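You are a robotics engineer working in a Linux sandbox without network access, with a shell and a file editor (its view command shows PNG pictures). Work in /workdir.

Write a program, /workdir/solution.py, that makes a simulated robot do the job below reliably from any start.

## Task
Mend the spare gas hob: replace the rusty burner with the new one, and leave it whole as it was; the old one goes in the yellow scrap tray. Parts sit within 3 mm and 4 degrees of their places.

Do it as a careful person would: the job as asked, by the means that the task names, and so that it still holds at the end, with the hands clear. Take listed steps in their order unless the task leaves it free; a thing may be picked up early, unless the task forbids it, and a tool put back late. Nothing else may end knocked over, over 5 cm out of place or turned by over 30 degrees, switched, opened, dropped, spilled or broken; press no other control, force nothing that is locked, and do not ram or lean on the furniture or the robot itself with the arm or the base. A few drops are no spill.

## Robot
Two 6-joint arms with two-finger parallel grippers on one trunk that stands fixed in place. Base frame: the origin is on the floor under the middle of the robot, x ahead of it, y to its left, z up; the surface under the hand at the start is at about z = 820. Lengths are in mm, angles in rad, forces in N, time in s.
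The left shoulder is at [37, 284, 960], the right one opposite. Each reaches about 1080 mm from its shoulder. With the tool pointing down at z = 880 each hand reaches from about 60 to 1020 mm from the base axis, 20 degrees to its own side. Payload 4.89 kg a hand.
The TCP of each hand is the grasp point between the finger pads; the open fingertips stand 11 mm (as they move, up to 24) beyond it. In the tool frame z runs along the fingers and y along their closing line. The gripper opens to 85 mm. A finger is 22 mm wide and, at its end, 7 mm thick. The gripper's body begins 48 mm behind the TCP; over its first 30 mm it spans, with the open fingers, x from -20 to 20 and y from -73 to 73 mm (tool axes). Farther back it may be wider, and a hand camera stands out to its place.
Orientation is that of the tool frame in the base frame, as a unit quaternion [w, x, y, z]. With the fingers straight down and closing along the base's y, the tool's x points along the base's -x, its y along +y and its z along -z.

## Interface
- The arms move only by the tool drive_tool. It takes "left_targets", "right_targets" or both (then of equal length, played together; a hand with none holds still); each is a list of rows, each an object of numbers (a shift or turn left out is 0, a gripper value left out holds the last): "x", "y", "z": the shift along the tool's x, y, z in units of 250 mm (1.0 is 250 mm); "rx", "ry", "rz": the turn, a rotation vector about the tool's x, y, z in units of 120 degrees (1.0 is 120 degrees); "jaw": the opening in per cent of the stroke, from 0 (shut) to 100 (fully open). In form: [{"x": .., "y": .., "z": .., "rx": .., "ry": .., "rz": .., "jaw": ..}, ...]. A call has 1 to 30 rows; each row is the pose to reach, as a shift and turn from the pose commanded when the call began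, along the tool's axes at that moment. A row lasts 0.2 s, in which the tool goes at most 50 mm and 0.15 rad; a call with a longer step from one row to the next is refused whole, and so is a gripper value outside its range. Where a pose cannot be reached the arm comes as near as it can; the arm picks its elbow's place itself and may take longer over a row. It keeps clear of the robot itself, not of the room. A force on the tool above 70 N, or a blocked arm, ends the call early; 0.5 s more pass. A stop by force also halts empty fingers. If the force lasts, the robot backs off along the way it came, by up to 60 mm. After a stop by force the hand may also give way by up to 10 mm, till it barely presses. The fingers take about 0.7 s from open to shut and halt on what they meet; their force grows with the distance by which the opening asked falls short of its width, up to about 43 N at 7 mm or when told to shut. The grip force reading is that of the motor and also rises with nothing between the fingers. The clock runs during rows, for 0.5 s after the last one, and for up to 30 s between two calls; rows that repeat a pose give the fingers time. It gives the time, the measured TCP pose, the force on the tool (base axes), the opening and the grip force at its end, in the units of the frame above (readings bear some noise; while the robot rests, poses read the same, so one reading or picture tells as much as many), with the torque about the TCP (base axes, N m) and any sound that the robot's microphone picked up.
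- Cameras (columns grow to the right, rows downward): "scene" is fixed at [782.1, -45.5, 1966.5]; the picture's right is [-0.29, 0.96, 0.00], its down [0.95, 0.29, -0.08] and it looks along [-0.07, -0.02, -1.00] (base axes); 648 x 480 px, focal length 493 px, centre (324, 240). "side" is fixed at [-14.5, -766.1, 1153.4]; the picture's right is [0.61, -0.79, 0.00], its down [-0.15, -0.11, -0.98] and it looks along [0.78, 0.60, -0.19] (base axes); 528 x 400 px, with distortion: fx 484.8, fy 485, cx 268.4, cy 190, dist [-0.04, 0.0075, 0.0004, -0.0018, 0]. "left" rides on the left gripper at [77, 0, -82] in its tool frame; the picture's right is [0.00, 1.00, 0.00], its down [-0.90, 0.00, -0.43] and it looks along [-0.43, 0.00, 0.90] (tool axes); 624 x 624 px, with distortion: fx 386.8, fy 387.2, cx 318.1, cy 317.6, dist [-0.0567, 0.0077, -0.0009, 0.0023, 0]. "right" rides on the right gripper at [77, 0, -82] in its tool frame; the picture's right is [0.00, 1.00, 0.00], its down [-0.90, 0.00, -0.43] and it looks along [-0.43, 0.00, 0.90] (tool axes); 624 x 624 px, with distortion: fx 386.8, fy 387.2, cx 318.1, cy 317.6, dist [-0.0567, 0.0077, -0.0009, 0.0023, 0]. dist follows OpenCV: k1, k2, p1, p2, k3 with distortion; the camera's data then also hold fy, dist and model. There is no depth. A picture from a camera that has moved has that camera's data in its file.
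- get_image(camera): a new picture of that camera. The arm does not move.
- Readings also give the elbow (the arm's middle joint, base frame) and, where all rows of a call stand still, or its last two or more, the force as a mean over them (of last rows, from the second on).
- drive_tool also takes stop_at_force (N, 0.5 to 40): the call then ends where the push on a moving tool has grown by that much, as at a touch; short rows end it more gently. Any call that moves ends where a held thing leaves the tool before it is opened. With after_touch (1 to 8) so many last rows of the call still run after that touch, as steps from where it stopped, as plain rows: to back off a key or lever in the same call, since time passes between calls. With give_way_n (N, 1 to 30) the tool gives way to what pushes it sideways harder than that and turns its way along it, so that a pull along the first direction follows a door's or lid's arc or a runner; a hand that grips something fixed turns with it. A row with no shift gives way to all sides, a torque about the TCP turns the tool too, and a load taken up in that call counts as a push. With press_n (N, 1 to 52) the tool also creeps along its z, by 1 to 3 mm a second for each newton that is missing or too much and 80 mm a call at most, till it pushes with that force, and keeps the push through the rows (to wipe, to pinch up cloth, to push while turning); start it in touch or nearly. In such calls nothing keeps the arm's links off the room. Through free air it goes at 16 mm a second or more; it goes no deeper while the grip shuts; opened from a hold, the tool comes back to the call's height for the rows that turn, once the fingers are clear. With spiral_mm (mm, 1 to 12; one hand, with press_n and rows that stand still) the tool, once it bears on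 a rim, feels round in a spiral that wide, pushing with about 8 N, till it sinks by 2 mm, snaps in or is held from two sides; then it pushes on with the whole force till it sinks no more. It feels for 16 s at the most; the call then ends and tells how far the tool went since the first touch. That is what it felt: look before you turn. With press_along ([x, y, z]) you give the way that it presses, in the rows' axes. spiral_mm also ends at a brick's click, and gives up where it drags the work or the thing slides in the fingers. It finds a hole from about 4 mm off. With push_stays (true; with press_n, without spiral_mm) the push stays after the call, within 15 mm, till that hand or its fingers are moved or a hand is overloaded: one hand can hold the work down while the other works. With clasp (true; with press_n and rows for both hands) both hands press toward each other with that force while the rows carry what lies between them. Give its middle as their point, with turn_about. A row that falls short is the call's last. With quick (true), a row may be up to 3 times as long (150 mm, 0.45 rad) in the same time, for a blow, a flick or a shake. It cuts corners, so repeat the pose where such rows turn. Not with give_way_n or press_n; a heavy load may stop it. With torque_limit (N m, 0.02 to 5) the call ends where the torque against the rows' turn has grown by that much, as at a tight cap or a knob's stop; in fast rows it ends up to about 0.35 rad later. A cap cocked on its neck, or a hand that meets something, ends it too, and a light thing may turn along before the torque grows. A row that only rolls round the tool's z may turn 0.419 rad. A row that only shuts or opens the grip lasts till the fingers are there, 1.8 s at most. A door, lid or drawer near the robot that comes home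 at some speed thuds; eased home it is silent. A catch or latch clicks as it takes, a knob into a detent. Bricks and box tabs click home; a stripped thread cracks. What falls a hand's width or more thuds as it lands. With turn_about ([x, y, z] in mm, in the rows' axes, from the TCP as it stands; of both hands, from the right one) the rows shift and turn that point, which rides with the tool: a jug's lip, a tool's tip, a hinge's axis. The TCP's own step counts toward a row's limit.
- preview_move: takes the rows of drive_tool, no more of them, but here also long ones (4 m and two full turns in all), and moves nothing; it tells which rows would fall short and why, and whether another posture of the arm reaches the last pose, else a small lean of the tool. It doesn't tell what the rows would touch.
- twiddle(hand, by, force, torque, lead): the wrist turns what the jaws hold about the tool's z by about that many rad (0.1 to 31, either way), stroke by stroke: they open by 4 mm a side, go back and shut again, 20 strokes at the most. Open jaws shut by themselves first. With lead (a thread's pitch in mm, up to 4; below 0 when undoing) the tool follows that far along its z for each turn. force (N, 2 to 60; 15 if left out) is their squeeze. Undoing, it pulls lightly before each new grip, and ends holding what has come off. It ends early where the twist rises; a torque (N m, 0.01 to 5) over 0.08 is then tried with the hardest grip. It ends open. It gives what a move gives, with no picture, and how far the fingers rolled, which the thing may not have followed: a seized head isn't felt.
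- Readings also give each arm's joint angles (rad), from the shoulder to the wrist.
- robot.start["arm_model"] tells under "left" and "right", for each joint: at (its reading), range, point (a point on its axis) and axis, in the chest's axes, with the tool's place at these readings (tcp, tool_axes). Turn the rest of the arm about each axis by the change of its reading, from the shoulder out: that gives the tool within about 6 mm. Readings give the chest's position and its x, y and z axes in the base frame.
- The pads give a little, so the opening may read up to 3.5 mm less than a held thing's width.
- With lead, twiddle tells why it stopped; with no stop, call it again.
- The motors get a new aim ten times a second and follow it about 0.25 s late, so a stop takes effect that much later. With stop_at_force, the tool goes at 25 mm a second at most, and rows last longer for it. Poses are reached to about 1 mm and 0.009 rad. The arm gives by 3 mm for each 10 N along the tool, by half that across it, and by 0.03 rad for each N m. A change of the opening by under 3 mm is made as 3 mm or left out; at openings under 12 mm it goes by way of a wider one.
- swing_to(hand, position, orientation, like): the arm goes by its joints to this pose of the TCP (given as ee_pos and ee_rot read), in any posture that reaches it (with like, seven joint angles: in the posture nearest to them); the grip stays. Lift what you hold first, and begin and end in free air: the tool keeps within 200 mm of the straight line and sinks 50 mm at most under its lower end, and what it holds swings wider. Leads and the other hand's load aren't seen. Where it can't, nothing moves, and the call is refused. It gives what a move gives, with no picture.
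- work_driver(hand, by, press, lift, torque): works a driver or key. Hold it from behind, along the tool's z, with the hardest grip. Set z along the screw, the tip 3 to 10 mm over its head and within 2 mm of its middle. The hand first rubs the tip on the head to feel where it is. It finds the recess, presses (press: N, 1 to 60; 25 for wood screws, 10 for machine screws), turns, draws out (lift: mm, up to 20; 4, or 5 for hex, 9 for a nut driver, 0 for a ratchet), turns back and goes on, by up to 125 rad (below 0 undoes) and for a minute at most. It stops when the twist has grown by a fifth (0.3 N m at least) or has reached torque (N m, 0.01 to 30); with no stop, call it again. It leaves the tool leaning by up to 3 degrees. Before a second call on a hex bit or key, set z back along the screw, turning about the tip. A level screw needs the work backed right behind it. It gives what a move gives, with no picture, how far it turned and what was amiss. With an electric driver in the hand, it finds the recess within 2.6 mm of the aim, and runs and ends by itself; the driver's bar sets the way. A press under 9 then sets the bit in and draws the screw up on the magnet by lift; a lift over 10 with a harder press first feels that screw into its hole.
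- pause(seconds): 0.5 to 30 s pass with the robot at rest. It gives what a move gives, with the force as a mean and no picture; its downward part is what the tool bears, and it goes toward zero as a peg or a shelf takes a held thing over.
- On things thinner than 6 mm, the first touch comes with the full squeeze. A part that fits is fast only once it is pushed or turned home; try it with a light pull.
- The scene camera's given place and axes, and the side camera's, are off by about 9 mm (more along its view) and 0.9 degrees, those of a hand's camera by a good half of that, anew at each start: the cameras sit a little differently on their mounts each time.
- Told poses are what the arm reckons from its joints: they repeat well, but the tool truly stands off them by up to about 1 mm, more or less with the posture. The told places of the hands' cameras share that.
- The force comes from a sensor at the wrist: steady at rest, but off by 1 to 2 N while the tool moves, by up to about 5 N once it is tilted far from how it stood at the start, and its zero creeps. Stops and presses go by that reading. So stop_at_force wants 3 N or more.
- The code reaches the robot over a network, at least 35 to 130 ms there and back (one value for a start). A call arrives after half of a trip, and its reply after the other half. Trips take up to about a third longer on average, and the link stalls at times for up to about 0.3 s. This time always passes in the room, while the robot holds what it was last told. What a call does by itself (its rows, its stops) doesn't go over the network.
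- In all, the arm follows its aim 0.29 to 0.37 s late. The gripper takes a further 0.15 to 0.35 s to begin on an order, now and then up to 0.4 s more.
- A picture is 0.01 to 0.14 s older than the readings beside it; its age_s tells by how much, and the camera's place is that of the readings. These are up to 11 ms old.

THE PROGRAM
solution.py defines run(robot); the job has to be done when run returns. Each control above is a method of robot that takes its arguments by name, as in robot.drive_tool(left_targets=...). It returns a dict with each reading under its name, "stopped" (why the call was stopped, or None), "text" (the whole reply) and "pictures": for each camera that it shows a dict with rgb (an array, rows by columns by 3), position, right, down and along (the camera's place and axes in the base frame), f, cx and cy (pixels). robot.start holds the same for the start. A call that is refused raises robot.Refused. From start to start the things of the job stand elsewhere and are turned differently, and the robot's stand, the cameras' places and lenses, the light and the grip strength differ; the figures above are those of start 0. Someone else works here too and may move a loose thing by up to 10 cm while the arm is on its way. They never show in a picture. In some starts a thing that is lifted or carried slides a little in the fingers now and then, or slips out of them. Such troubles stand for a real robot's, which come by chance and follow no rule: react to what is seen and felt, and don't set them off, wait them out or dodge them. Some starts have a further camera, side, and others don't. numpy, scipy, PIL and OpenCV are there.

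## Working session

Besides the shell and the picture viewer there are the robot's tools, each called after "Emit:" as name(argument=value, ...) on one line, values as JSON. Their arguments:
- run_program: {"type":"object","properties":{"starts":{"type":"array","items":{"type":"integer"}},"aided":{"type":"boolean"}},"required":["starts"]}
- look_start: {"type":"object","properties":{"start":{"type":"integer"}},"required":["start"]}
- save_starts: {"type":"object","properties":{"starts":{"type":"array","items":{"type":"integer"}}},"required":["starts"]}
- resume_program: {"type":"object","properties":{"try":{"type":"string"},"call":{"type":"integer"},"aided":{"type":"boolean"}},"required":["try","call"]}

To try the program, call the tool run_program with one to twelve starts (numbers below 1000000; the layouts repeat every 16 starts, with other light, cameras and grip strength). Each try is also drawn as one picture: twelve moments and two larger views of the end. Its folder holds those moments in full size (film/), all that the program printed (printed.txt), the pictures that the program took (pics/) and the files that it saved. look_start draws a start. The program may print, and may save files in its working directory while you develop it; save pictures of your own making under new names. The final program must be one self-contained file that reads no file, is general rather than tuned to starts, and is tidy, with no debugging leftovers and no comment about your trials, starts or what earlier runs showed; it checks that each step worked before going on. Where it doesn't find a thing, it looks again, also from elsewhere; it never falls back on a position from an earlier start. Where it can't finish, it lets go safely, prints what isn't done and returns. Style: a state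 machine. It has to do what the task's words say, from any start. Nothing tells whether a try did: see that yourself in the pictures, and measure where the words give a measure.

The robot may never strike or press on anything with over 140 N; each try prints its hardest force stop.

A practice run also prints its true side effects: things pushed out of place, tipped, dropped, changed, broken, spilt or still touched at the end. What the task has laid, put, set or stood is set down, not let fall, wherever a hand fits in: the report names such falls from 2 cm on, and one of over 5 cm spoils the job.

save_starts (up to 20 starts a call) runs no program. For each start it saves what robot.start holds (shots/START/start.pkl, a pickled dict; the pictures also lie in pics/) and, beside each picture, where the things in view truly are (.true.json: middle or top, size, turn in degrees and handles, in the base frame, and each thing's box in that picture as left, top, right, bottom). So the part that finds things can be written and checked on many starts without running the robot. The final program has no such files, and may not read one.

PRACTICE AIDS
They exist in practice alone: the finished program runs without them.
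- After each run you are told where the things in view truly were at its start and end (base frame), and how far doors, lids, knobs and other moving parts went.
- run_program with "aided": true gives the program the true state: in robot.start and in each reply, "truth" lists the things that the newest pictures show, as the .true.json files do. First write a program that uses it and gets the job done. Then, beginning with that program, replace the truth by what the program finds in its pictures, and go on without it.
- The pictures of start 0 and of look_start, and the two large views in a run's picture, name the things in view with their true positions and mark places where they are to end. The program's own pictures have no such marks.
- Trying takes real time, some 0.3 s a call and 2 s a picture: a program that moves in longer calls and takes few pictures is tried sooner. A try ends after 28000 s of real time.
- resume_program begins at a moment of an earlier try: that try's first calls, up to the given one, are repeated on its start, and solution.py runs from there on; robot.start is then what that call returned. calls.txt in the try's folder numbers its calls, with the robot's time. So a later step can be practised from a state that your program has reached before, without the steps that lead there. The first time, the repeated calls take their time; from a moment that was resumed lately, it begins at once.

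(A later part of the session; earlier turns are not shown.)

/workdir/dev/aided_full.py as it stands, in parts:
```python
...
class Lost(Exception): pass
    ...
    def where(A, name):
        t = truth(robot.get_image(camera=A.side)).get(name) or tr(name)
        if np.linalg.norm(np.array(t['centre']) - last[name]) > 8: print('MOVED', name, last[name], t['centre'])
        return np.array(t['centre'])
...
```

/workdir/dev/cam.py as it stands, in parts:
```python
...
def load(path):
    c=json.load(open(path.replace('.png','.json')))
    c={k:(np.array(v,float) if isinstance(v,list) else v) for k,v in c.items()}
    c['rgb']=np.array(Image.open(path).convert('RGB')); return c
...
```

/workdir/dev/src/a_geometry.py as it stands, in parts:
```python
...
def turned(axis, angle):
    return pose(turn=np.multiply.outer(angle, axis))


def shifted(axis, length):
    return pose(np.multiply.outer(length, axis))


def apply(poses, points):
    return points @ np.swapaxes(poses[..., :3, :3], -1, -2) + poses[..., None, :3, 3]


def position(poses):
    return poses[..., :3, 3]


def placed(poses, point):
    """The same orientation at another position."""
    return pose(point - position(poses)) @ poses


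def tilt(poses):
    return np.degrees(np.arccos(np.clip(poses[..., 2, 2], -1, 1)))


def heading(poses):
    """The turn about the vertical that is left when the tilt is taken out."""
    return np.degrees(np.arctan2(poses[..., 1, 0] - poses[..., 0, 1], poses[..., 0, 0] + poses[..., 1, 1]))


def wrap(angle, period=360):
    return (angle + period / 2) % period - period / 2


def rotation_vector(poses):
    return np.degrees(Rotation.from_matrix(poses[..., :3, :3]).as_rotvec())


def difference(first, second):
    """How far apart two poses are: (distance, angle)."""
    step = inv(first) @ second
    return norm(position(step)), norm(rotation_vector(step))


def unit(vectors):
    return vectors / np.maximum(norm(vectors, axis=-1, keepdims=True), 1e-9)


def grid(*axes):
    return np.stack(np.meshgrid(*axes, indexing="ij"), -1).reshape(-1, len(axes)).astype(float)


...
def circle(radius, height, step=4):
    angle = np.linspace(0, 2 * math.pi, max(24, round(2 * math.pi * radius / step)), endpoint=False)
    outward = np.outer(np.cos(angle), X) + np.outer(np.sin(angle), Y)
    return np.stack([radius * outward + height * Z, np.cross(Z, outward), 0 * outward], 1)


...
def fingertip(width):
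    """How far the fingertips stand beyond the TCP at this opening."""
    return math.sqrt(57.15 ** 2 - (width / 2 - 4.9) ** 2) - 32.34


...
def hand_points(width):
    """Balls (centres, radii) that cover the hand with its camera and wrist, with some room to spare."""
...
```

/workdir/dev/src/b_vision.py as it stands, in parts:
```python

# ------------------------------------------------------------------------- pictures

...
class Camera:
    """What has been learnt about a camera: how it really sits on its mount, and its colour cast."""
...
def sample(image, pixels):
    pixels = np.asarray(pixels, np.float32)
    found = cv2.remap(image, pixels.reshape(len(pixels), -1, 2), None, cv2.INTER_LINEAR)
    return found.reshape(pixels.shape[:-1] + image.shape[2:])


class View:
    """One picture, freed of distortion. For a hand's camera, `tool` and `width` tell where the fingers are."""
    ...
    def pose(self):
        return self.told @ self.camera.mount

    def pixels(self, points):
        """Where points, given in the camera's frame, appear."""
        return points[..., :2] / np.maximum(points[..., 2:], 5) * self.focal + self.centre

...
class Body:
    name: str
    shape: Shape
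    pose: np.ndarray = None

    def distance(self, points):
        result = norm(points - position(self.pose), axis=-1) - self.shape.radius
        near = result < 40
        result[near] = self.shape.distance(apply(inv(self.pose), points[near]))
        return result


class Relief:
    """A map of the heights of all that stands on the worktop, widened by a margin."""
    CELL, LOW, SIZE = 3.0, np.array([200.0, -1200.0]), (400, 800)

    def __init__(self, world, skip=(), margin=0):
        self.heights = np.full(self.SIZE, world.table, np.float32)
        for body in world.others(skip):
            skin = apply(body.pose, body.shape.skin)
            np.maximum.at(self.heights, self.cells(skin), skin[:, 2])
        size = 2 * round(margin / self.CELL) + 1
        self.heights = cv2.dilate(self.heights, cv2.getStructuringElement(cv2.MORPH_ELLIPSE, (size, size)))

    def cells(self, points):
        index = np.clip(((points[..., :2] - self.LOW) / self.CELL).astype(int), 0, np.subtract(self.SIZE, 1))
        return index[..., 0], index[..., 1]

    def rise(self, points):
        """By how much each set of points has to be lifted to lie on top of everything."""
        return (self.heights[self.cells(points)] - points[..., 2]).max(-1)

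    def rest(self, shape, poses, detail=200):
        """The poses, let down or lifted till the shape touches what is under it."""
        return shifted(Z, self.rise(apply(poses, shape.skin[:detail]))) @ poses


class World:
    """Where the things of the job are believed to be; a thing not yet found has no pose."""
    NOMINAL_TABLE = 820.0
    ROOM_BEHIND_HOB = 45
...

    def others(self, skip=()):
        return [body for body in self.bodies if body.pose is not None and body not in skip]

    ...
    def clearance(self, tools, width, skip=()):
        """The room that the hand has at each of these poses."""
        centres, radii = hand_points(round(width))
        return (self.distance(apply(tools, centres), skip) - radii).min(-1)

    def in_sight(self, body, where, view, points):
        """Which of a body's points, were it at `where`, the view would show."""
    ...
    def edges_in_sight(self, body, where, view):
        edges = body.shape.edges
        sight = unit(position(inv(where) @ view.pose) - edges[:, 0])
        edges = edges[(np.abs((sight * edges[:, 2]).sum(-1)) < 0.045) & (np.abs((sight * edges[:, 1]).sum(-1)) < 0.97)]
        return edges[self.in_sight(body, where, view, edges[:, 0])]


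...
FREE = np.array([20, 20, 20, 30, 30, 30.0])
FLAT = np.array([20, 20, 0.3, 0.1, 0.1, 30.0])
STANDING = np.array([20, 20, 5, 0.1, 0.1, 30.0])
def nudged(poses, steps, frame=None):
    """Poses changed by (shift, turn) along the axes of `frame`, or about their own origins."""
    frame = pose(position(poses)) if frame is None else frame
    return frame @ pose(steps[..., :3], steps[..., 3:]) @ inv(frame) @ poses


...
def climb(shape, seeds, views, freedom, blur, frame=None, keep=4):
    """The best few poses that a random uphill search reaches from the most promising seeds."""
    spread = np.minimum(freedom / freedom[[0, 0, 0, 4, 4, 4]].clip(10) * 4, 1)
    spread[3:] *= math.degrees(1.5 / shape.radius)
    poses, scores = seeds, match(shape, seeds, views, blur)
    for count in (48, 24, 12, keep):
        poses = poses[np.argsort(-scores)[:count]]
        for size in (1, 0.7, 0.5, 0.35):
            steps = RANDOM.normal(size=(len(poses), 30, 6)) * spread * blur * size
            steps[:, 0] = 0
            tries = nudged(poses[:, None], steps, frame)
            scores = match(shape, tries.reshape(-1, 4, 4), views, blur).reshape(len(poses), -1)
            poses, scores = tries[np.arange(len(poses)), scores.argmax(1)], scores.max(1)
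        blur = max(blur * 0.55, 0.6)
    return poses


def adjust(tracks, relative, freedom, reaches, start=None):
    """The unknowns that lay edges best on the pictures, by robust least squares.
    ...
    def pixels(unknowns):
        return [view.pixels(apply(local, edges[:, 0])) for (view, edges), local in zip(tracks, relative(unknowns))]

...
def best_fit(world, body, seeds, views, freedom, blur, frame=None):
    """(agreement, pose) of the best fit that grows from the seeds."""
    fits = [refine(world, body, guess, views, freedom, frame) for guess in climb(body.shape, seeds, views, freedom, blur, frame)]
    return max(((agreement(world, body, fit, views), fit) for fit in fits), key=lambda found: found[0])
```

```bash
cd /workdir/dev/src; python - <<'EOF'
s=open('b_vision.py').read()
s=s.replace("""    spread = np.minimum(freedom / freedom[[0, 0, 0, 4, 4, 4]].clip(10) * 4, 1)
    spread[3:] *= math.degrees(1.5 / shape.radius)
""","""    spread = np.minimum(freedom / 10, 1) * np.repeat([1, math.degrees(1.5 / shape.radius)], 3)
""")
s=s.replace("""    def rise(self, points):
        \"\"\"By how much each set of points has to be lifted to lie on top of everything.\"\"\"
        return (self.heights[self.cells(points)] - points[..., 2]).max(-1)

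    def rest(self, shape, poses, detail=200):
        \"\"\"The poses, let down or lifted till the shape touches what is under it.\"\"\"
        return shifted(Z, self.rise(apply(poses, shape.skin[:detail]))) @ poses
""","""    def rest(self, shape, poses, detail=200):
        \"\"\"A stack of poses, each let down or lifted till the shape touches what is under it.\"\"\"
        rises = []
        for some in np.array_split(poses, 1 + len(poses) * detail // 1000000):
            skin = apply(some, shape.skin[:detail])
            rises.append((self.heights[self.cells(skin)] - skin[..., 2]).max(-1))
        return shifted(Z, np.concatenate(rises)) @ poses
""")
s=s.replace("""    \"\"\"A map of the heights of all that stands on the worktop, widened by a margin.\"\"\"
    CELL, LOW, SIZE = 3.0, np.array([200.0, -1200.0]), (400, 800)

    def __init__(self, world, skip=(), margin=0):""","""    \"\"\"A map of the heights of all that stands on the worktop.\"\"\"
    CELL, LOW, SIZE = 3.0, np.array([200.0, -1200.0]), (400, 800)

    def __init__(self, world, skip=()):""")
s=s.replace("""        size = 2 * round(margin / self.CELL) + 1
        self.heights = cv2.dilate(self.heights, cv2.getStructuringElement(cv2.MORPH_ELLIPSE, (size, size)))
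""","""        self.heights = cv2.morphologyEx(self.heights, cv2.MORPH_CLOSE, np.ones((3, 3), np.uint8))
""")
s+='''

def sweep(world, body, views, centre, half, leans=(0,)):
    """(agreement, pose) of the best fit anywhere within `half` of the centre, lying on what is there."""
    shape = body.shape
    step = float(np.clip(shape.radius / 6, 6, 18))
    swing = math.degrees(1.5 * step / shape.radius)
    span = min(shape.period, 180 if shape.period == 180 else 90) / 2
    spins = turned(Z, np.arange(-span, span, swing) if span else [0])
    ways = [(lean, way) for lean in leans for way in np.linspace(0, 360, 1 + round(360 * math.sin(math.radians(lean)) / swing), endpoint=False)]
    lean, way = np.transpose(ways)
    stances = ((turned(Z, way) @ turned(Y, lean) @ turned(Z, -way))[:, None] @ spins).reshape(-1, 4, 4)
    spots = grid(*[np.arange(c - h, c + h + 1, step) for c, h in zip(centre, np.broadcast_to(half, 2))], [0])
    seeds = (pose(spots)[:, None] @ stances).reshape(-1, 4, 4)
    if body in world.parts:
        seeds = Relief(world, [body]).rest(shape, seeds, 120)
    else:
        seeds = shifted(Z, world.table + shape.half[2]) @ seeds
        seeds = seeds[world.distance(position(seeds), [body] + world.parts) > 8]
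    freedom = FREE if len(leans) > 1 else STANDING if body in world.parts else FLAT
    return best_fit(world, body, seeds, views, freedom, 0.7 * step)


def calibrate(world, camera, views, hob_freedom):
    """Find together how a hand's camera sits on its mount and where the whole hob is."""
    guess = world.hob.pose
    freedom = np.concatenate([(6, 6, 6, 0.7, 0.7, 0.7), hob_freedom])
    unknowns = np.zeros(12)
    for bodies, reaches in (([world.hob], (18, 14, 10, 8, 6, 4, 3)), ([world.hob] + world.seated(), (3, 3, 2.5, 2, 2, 2))):
        pairs = [(view, inv(world.hob.pose) @ body.pose) for view in views for body in bodies]
        tracks = [(view, world.edges_in_sight(body, body.pose, view)) for view in views for body in bodies]

        def relative(x):
            return [inv(view.told @ pose(x[:3], x[3:6])) @ nudged(guess, x[6:]) @ link for view, link in pairs]
        unknowns = adjust(tracks, relative, freedom, reaches, unknowns)
        camera.mount = pose(unknowns[:3], unknowns[3:6])
        world.move_hob(nudged(guess, unknowns[6:]))


def balance(world, camera, views):
    """Take a camera's colour cast from the steel of the drip bowl."""
    hues = []
    for view in views:
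        skin = world.bowl.shape.skin[:500]
        skin = skin[world.in_sight(world.bowl, world.bowl.pose, view, skin)]
        if len(skin):
            hues += list(sample(view.hues, view.pixels(apply(inv(view.pose) @ world.bowl.pose, skin))))
    hues = [hue[:2] for hue in hues if 0.2 < hue[2] < 0.93]
    if len(hues) > 20:
        camera.cast = np.clip(np.median(hues, 0), -0.2, 0.2)
'''
s=s.replace('''    def others(self, skip=()):''','''    def seat(self, part):
        return self.top @ shifted(Z, part.shape.seat) @ turned(Z, part.seat_turn)

    def is_seated(self, part, slack=1.0):
        if part.pose is None:
            return False
        off = inv(self.seat(part)) @ part.pose
        askew = abs(wrap(heading(off), part.shape.period)) if part.shape.period else 0
        return max(norm(position(off)[:2]) / 2.1, abs(position(off)[2]) / 2.2, tilt(off) / 3.2, askew / 2.5) < slack

    def seated(self, skip=()):
        return [part for part in self.parts if part not in skip and self.is_seated(part, 1.5)]

    def move_hob(self, where):
        for body in self.seated():
            body.pose = where @ inv(self.hob.pose) @ body.pose
        self.hob.pose = where

    def others(self, skip=()):''')
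s=s.replace('''    pose: np.ndarray = None

    def distance''','''    pose: np.ndarray = None
    seat_turn: float = 0.0

    def distance''')
open('b_vision.py','w').write(s)
EOF
cat > c_arm.py <<'EOF'


# -------------------------------------------------------------------------- the arms

DOWN = turned(Y, 180)
HAND_CAMERA = np.array([77.0, 0, -82])
FULLY_OPEN = 85.0


class Mishap(Exception):
    """A step didn't go as planned; what it dealt with has to be looked at anew."""


class Arm:
    """One arm with its hand and camera. All moves are given as poses of the TCP in the base frame."""
    REACH, WRIST, OFFSET, LINK = 807, 242.1, 134, 100

    def __init__(self, robot, side):
        self.robot, self.side = robot, side
        self.sign = 1 if side == "left" else -1
        self.base = np.add(robot.start["chest position"], robot.start["arm_model"][side]["point"][0])
        self.home = pose((440, 400 * self.sign, 1130)) @ DOWN
        self.camera = Camera(side)
        self.read(robot.start)

    def read(self, reply):
        w, x, y, z = reply[f"{self.side}_ee_rot"]
        self.tool = pose(reply[f"{self.side}_ee_pos"], np.degrees(Rotation.from_quat([x, y, z, w]).as_rotvec()))
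        self.width = float(np.clip(reply[f"{self.side}_grip_width"], 0, FULLY_OPEN))
        return reply

    def picture(self):
        reply = self.read(self.robot.get_image(camera=self.side))
        return View(self.camera, reply["pictures"][self.side], self.tool, self.width)

    def wait(self, seconds):
        self.read(self.robot.pause(seconds=seconds))

    def posture(self, tools):
        """For each pose the angles (azimuth, lean away, lean aside, roll), and the arm's outer joint."""
        wrist = position(tools) - self.WRIST * tools[..., :3, 2]
        x, y, _ = (wrist - self.base).T
        out = np.maximum(np.hypot(x, y), self.OFFSET + 1)
        azimuth = np.degrees(np.arctan2(y, x) + self.sign * np.arcsin(self.OFFSET / out))
        local = turned(Z, -azimuth) @ tools @ DOWN
        angles = np.stack([azimuth, -np.degrees(np.arctan2(local[:, 0, 2], local[:, 2, 2])),
                           -np.degrees(np.arcsin(np.clip(local[:, 1, 2], -1, 1))),
                           np.degrees(np.arctan2(local[:, 1, 0], local[:, 1, 1]))], -1)
        joint = wrist - self.LINK * (turned(Z, azimuth) @ turned(Y, -angles[:, 1]))[:, :3, 0]
        return angles, joint

    @staticmethod
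    def oriented(angles):
        azimuth, away, aside, roll = np.transpose(angles)
        return turned(Z, azimuth) @ turned(Y, -away) @ turned(X, aside) @ turned(Z, roll) @ DOWN

    def strain(self, tools):
        """How awkward each pose is for the arm; infinite where it can't be taken."""
        angles, joint = self.posture(tools)
        _, away, aside, roll = angles.T
        stretch = np.sqrt(np.maximum(((joint - self.base) ** 2).sum(-1) - self.OFFSET ** 2, 0))
        able = ((stretch < self.REACH) & (stretch > 230) & (np.abs(roll) < 165) & (np.abs(aside) < 62)
                & (away > -45) & (away < 72) & (joint[:, 2] > World.NOMINAL_TABLE + 65))
        return np.where(able, np.abs(roll) / 90 + np.maximum(stretch - self.REACH + 25, 0) / 25, np.inf)

    def blend(self, start, goal, via=()):
        """Closely spaced poses from start to goal, along straight lines through the points `via`."""
        angles = self.posture(np.array([start, goal]))[0]
        corners = np.array([position(start), *via, position(goal)])
        along = np.concatenate([[0], np.cumsum(norm(np.diff(corners, axis=0), axis=1) + 1e-3)])
        share = np.linspace(0, 1, 2 + int(max(along[-1] / 10, np.abs(angles[1] - angles[0]).max() / 3)))
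        points = np.stack([np.interp(share * along[-1], along, axis) for axis in corners.T], -1)
        return pose(points) @ self.oriented(angles[0] + np.outer(share, angles[1] - angles[0]))

    def drive(self, targets, jaw=None, **options):
        """Play one call's rows. Gives why the call was stopped, or None."""
        rows = []
        for step in inv(self.tool) @ np.array(targets):
            values = np.concatenate([position(step) / 250, rotation_vector(step) / 120])
            rows.append(dict(zip(("x", "y", "z", "rx", "ry", "rz"), values.tolist())))
            if jaw is not None:
                rows[-1]["jaw"] = float(np.clip(100 * jaw / FULLY_OPEN, 0, 100))
        try:
            return self.read(self.robot.drive_tool(**{f"{self.side}_targets": rows}, **options))["stopped"]
        except self.robot.Refused as refusal:
            raise Mishap(f"a move was refused: {refusal}") from refusal

    def pace(self, path, speed):
        """The rows that run through the path's poses at a speed in mm/s, starting and ending gently."""
        path = np.concatenate([[self.tool], path])
        steps = inv(path[:-1]) @ path[1:]
        spans = np.maximum(norm(position(steps), axis=1) / (0.2 * speed),
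                           norm(rotation_vector(steps), axis=1) / min(0.07 * speed, 7.5)) + 1e-6
        ends = np.cumsum(spans)
        ramp = np.array([0.5] + [1] * max(math.ceil(ends[-1]) - 1, 0) + [0.5])
        times = np.cumsum(ramp) / ramp.sum() * ends[-1]
        index = np.minimum(np.searchsorted(ends, times), len(steps) - 1)
        share = 1 - (ends[index] - times)[:, None] / spans[index, None]
        return path[index] @ pose(position(steps)[index] * share, rotation_vector(steps)[index] * share)

    def follow(self, path, speed, jaw=None):
        """Go through free air along the path."""
        rows = self.pace(path, speed)
        for some in np.array_split(rows, math.ceil(len(rows) / 28)):
            stopped = self.drive([*some, some[-1]], jaw)
            if stopped:
                raise Mishap(stopped)
            distance, angle = difference(self.tool, some[-1])
            if distance > 10 or angle > 4:
                raise Mishap(f"the {self.side} arm fell short of a pose")

    def move(self, target, speed=100, jaw=None):
        self.follow([target], speed, jaw)

    def align(self, target):
        """Take a nearby pose as exactly as the arm can."""
        for _ in range(3):
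            distance, angle = difference(self.tool, target)
            if distance > 0.3 or angle > 0.35:
                self.move(target, 50)

    def feel(self, target, force, speed):
        """Go slowly toward the target. Gives whether the hand or its load touched something on the way."""
        rows = self.pace([target], speed)
        for some in np.array_split(rows, math.ceil(len(rows) / 30)):
            stopped = self.drive(some, stop_at_force=force)
            if stopped:
                if "left the tool" in stopped:
                    raise Mishap(stopped)
                return True
        return False

    def set_jaw(self, width):
        self.drive([self.tool] * 4, width)


# ------------------------------------------------------------------------- planning

def route(world, arm, goal, load=None, held=None):
    """A low path to above the goal on which the hand and its load clear everything, or None."""
    skip = [load] if load else []
    cargo = apply(held, load.shape.skin[:700]) if load else None

    def lack(tools):
        missing = (6 if load else 18) - np.minimum(*[world.clearance(tools, w, skip) for w in widths])
        if load:
            missing = np.maximum(missing, load.shape.gap - world.distance(apply(tools, cargo), skip).min(-1))
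        return missing

    widths = (arm.width, arm.width if load else FULLY_OPEN)
    start, end = position(arm.tool), position(goal)
    middle, aside = (start + end) / 2, unit(np.cross(Z, end - start))
    detours = [[]] + [[middle + side * aside] for side in (-45, 45, -100, 100)]
    detours += [[start - back * X, end - back * X] for back in (40, 120)]
    best_cost, best = np.inf, None
    for via in detours:
        path = arm.blend(arm.tool, goal, via)
        strides = norm(np.diff(position(path), axis=0), axis=1)
        if strides.sum() >= best_cost:
            continue
        lift, low = np.zeros(len(path)), np.arange(len(path))
        while len(low) and lift.max() < 300:
            missing = lack(shifted(Z, lift[low]) @ path[low])
            low = low[missing > 0]
            lift[low] += missing[missing > 0] + 1.5
        apart = np.abs(np.subtract.outer(*[np.arange(len(path))] * 2))
        heights = ((position(path)[:, 2] + lift) - 7 * np.maximum(apart - 2, 0)).max(1)
        path = shifted(Z, heights - position(path)[:, 2]) @ path
        cost = strides.sum() + 4 * (heights.max() - max(start[2], end[2]))
        if not len(low) and cost < best_cost and np.isfinite(arm.strain(path[1:])).all():
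            best_cost, best = cost, path
    return best


def look_pose(world, arm, target, roll, lean, distance):
    """A free pose from which the hand's camera sees the target, as near to the wish as can be, or None."""
    options = grid(np.arange(-135, 136, 15), np.arange(0, 51, 5), distance + np.array([-30, 0, 40, 90]))
    azimuth = arm.posture(pose([target]) @ DOWN)[0][0, 0]
    tools = arm.oriented(np.c_[np.full(len(options), azimuth), options[:, 1], 0 * options[:, 1], options[:, 0]])
    aim = math.cos(math.radians(18)) * Z - math.sin(math.radians(18)) * X
    tools = pose(target) @ tools @ pose(-HAND_CAMERA - np.outer(options[:, 2], aim))
    cost = (np.abs(options - (roll, lean, distance)) / (15, 10, 30)).sum(1) + 0.5 * arm.strain(tools)
    for index in np.argsort(cost)[:min(150, np.isfinite(cost).sum())]:
        if world.clearance(tools[index], FULLY_OPEN) > 24:
            return tools[index]
    return None


@dataclass
class Plan:
    """One move of a part: who takes it how, and where to."""
    cost: float
    arm: Arm
    grip: Grip
    grasp: np.ndarray       # the tool's pose in the part's frame
    depth: float            # how far the fingertips reach past the place where the part is held
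    opening: float
    goal: np.ndarray        # the part's pose when it is let go


def hand_penalty(world, part, where, tool, width, opening):
    """What it costs that the hand is short of room to take or leave the part at `where`."""
    def room(tools, jaw):
        centres, radii = hand_points(round(jaw))
        points = apply(tools, centres)
        own = Body(part.name, part.shape, where).distance(points) - radii
        return own.min(), (world.distance(points, [part]) - radii).min()

    opened = min(room(tool @ shifted(Z, [0, -10, -22, -36]), opening))
    shut = min(room(shifted(Z, [0, 15, 35]) @ tool, width)[1], room(tool[None], width + 4)[0])
    if min(opened, shut) < 0.2:
        return np.inf
    return 0.6 * max(4 - opened, 0) + 0.5 * max(1.5 - shut, 0)


def plan_move(world, arm, part, goals, shunned=()):
    """The best way for this arm to bring the part to one of the goals (pose, lean, cost), or None.

    A goal with a lean has the part let go askew, turned about the fingers' closing line.
    """
    shape = part.shape
    kinds = [(grip, lean, depth, spare, flip) for grip in shape.grips for lean in grip.leans for depth in grip.depths
             for spare in (17, 9) for flip in ((90, -90) if grip.radius else (90,))]
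    grasps = np.array([pose((grip.radius, 0, grip.height - shape.seat), flip * Z) @ turned(Y, lean) @ DOWN
                       @ shifted(Z, depth - fingertip(grip.width)) for grip, lean, depth, _, flip in kinds])
    own_costs = np.array([grip.cost + 2.5 * grip.depths.index(depth) + (spare < 17) for grip, _, depth, spare, _ in kinds])
    sides = np.arange(45, 360, 90) if shape.period else np.arange(0, 360, 15)
    ends = np.array([goal @ turned(Z, side) @ turned(X, lean) for goal, lean, _ in goals for side in sides])
    ends = placed(ends, np.repeat([position(goal) for goal, _, _ in goals], len(sides), 0))
    stations = [part.pose @ turned(Z, sides), ends]

    def rough_cost(wheres):
        tools = (wheres[None] @ grasps[:, None]).reshape(-1, 4, 4)
        lean = 180 - tilt(tools)
        cost = np.full(len(tools), np.inf)
        fit = (lean < 72) & (np.abs(tools[:, 2, 1]) < 0.75)
        if fit.any():
            cost[fit] = lean[fit] / 12 + arm.strain(tools[fit]) + 0.5 * arm.strain(shifted(Z, 60) @ tools[fit])
        return cost.reshape(len(grasps), -1), tools.reshape(len(grasps), -1, 4, 4)

    costs, tools = zip(*map(rough_cost, stations))
    costs[1][:] += np.repeat([cost for _, _, cost in goals], len(sides))
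    for tool in shunned:
        near = norm(position(tools[0]) - position(tool), axis=-1) < 12
        costs[0][near & (np.einsum("...ij,ij", tools[0][..., :3, :3], tool[:3, :3]) > 2.85)] += 4
    twist = np.abs(wrap(np.tile(sides, len(goals)) - sides[:, None])) / (25 if shape.period else 100)
    checked = set()
    for _ in range(2500):
        totals = own_costs + costs[0].min(1) + costs[1].min(1)
        kind = totals.argmin()
        if not np.isfinite(totals[kind]):
            break
        first = costs[0][kind].argmin()
        last = (costs[1][kind] + twist[first]).argmin()
        grip, _, depth, spare, _ = kinds[kind]
        opening = min(grip.width + spare + 4 * (grip.width < 10), FULLY_OPEN)
        unchecked = [(end, kind, index) for end, index in enumerate((first, last)) if (end, kind, index) not in checked]
        if not unchecked:
            return Plan(totals[kind], arm, grip, turned(Z, sides[first]) @ grasps[kind], depth, opening,
                        ends[last] @ turned(Z, -sides[first]))
        end, _, index = unchecked[0]
        checked.add(unchecked[0])
        costs[end][kind, index] += hand_penalty(world, part, stations[end][index], tools[end][kind, index], grip.width, opening)
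    return None


def free_spots(world, part, wish, count=4):
    """Upright poses (pose, cost) on the hob's top or the worktop where the part is in nothing's way."""
    shape, radius = part.shape, part.shape.half[0]
    top = inv(world.top)
    tray = position(top @ world.tray.pose)
    spots = grid(np.arange(min(tray[0], -100) - 30, HOB_HALF + World.ROOM_BEHIND_HOB - radius - 8, 6),
                 np.arange(min(tray[1], 0) - 270, max(tray[1], 0) + 400, 6), [0])
    spots = spots[norm(spots, axis=1) > shape.keep_out + 10]
    beyond_tray = np.abs(apply(inv(world.tray.pose) @ world.top, spots)) - world.tray.shape.half
    spots = spots[norm(np.maximum(beyond_tray[:, :2], 0), axis=1) > radius + 20]
    cost = norm(spots[:, :2] - wish, axis=1) / 25
    for other in world.parts:
        if other is not part and other.pose is not None and not world.is_seated(other, 3):
            there = position(top @ other.pose) * (1, 1, 0)
            cost[norm(spots - there, axis=1) < radius + other.shape.half[0] + 28] = np.inf
    for end in [world.new.pose] * (part is not world.new) + [world.tray.pose]:
        lane = position(top @ end) * (1, 1, 0)
        off_lane = norm(spots - np.outer(np.clip(spots @ lane / (lane @ lane + 1), 0, 1), lane), axis=1)
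        cost += np.maximum(radius + 35 - off_lane, 0) / 12
    relief = Relief(world, [part])
    ground = relief.heights[relief.cells(apply(world.top, spots)[:, None] + circle(shape.footing, 0, 8)[:, 0])]
    on_table = ground.max(1) < world.table + 1.5
    on_hob = (np.abs(ground - position(world.top)[2]) < 1.5).all(1)
    cost[~on_table & ~on_hob] = np.inf
    found = []
    while len(found) < count and np.isfinite(cost.min()):
        index = cost.argmin()
        spot = world.top @ pose(spots[index] + (shape.half[2] - HOB_HEIGHT * on_table[index]) * Z, part.seat_turn * Z)
        if world.distance(apply(shifted(Z, 12) @ spot, shape.skin[:600]), [part]).min() > 11:
            found.append((spot, cost[index]))
            cost[norm(spots - spots[index], axis=1) < 70] = np.inf
        cost[norm(spots - spots[index], axis=1) < 7] = np.inf
    return found
EOF
```

```text
(no output)
```

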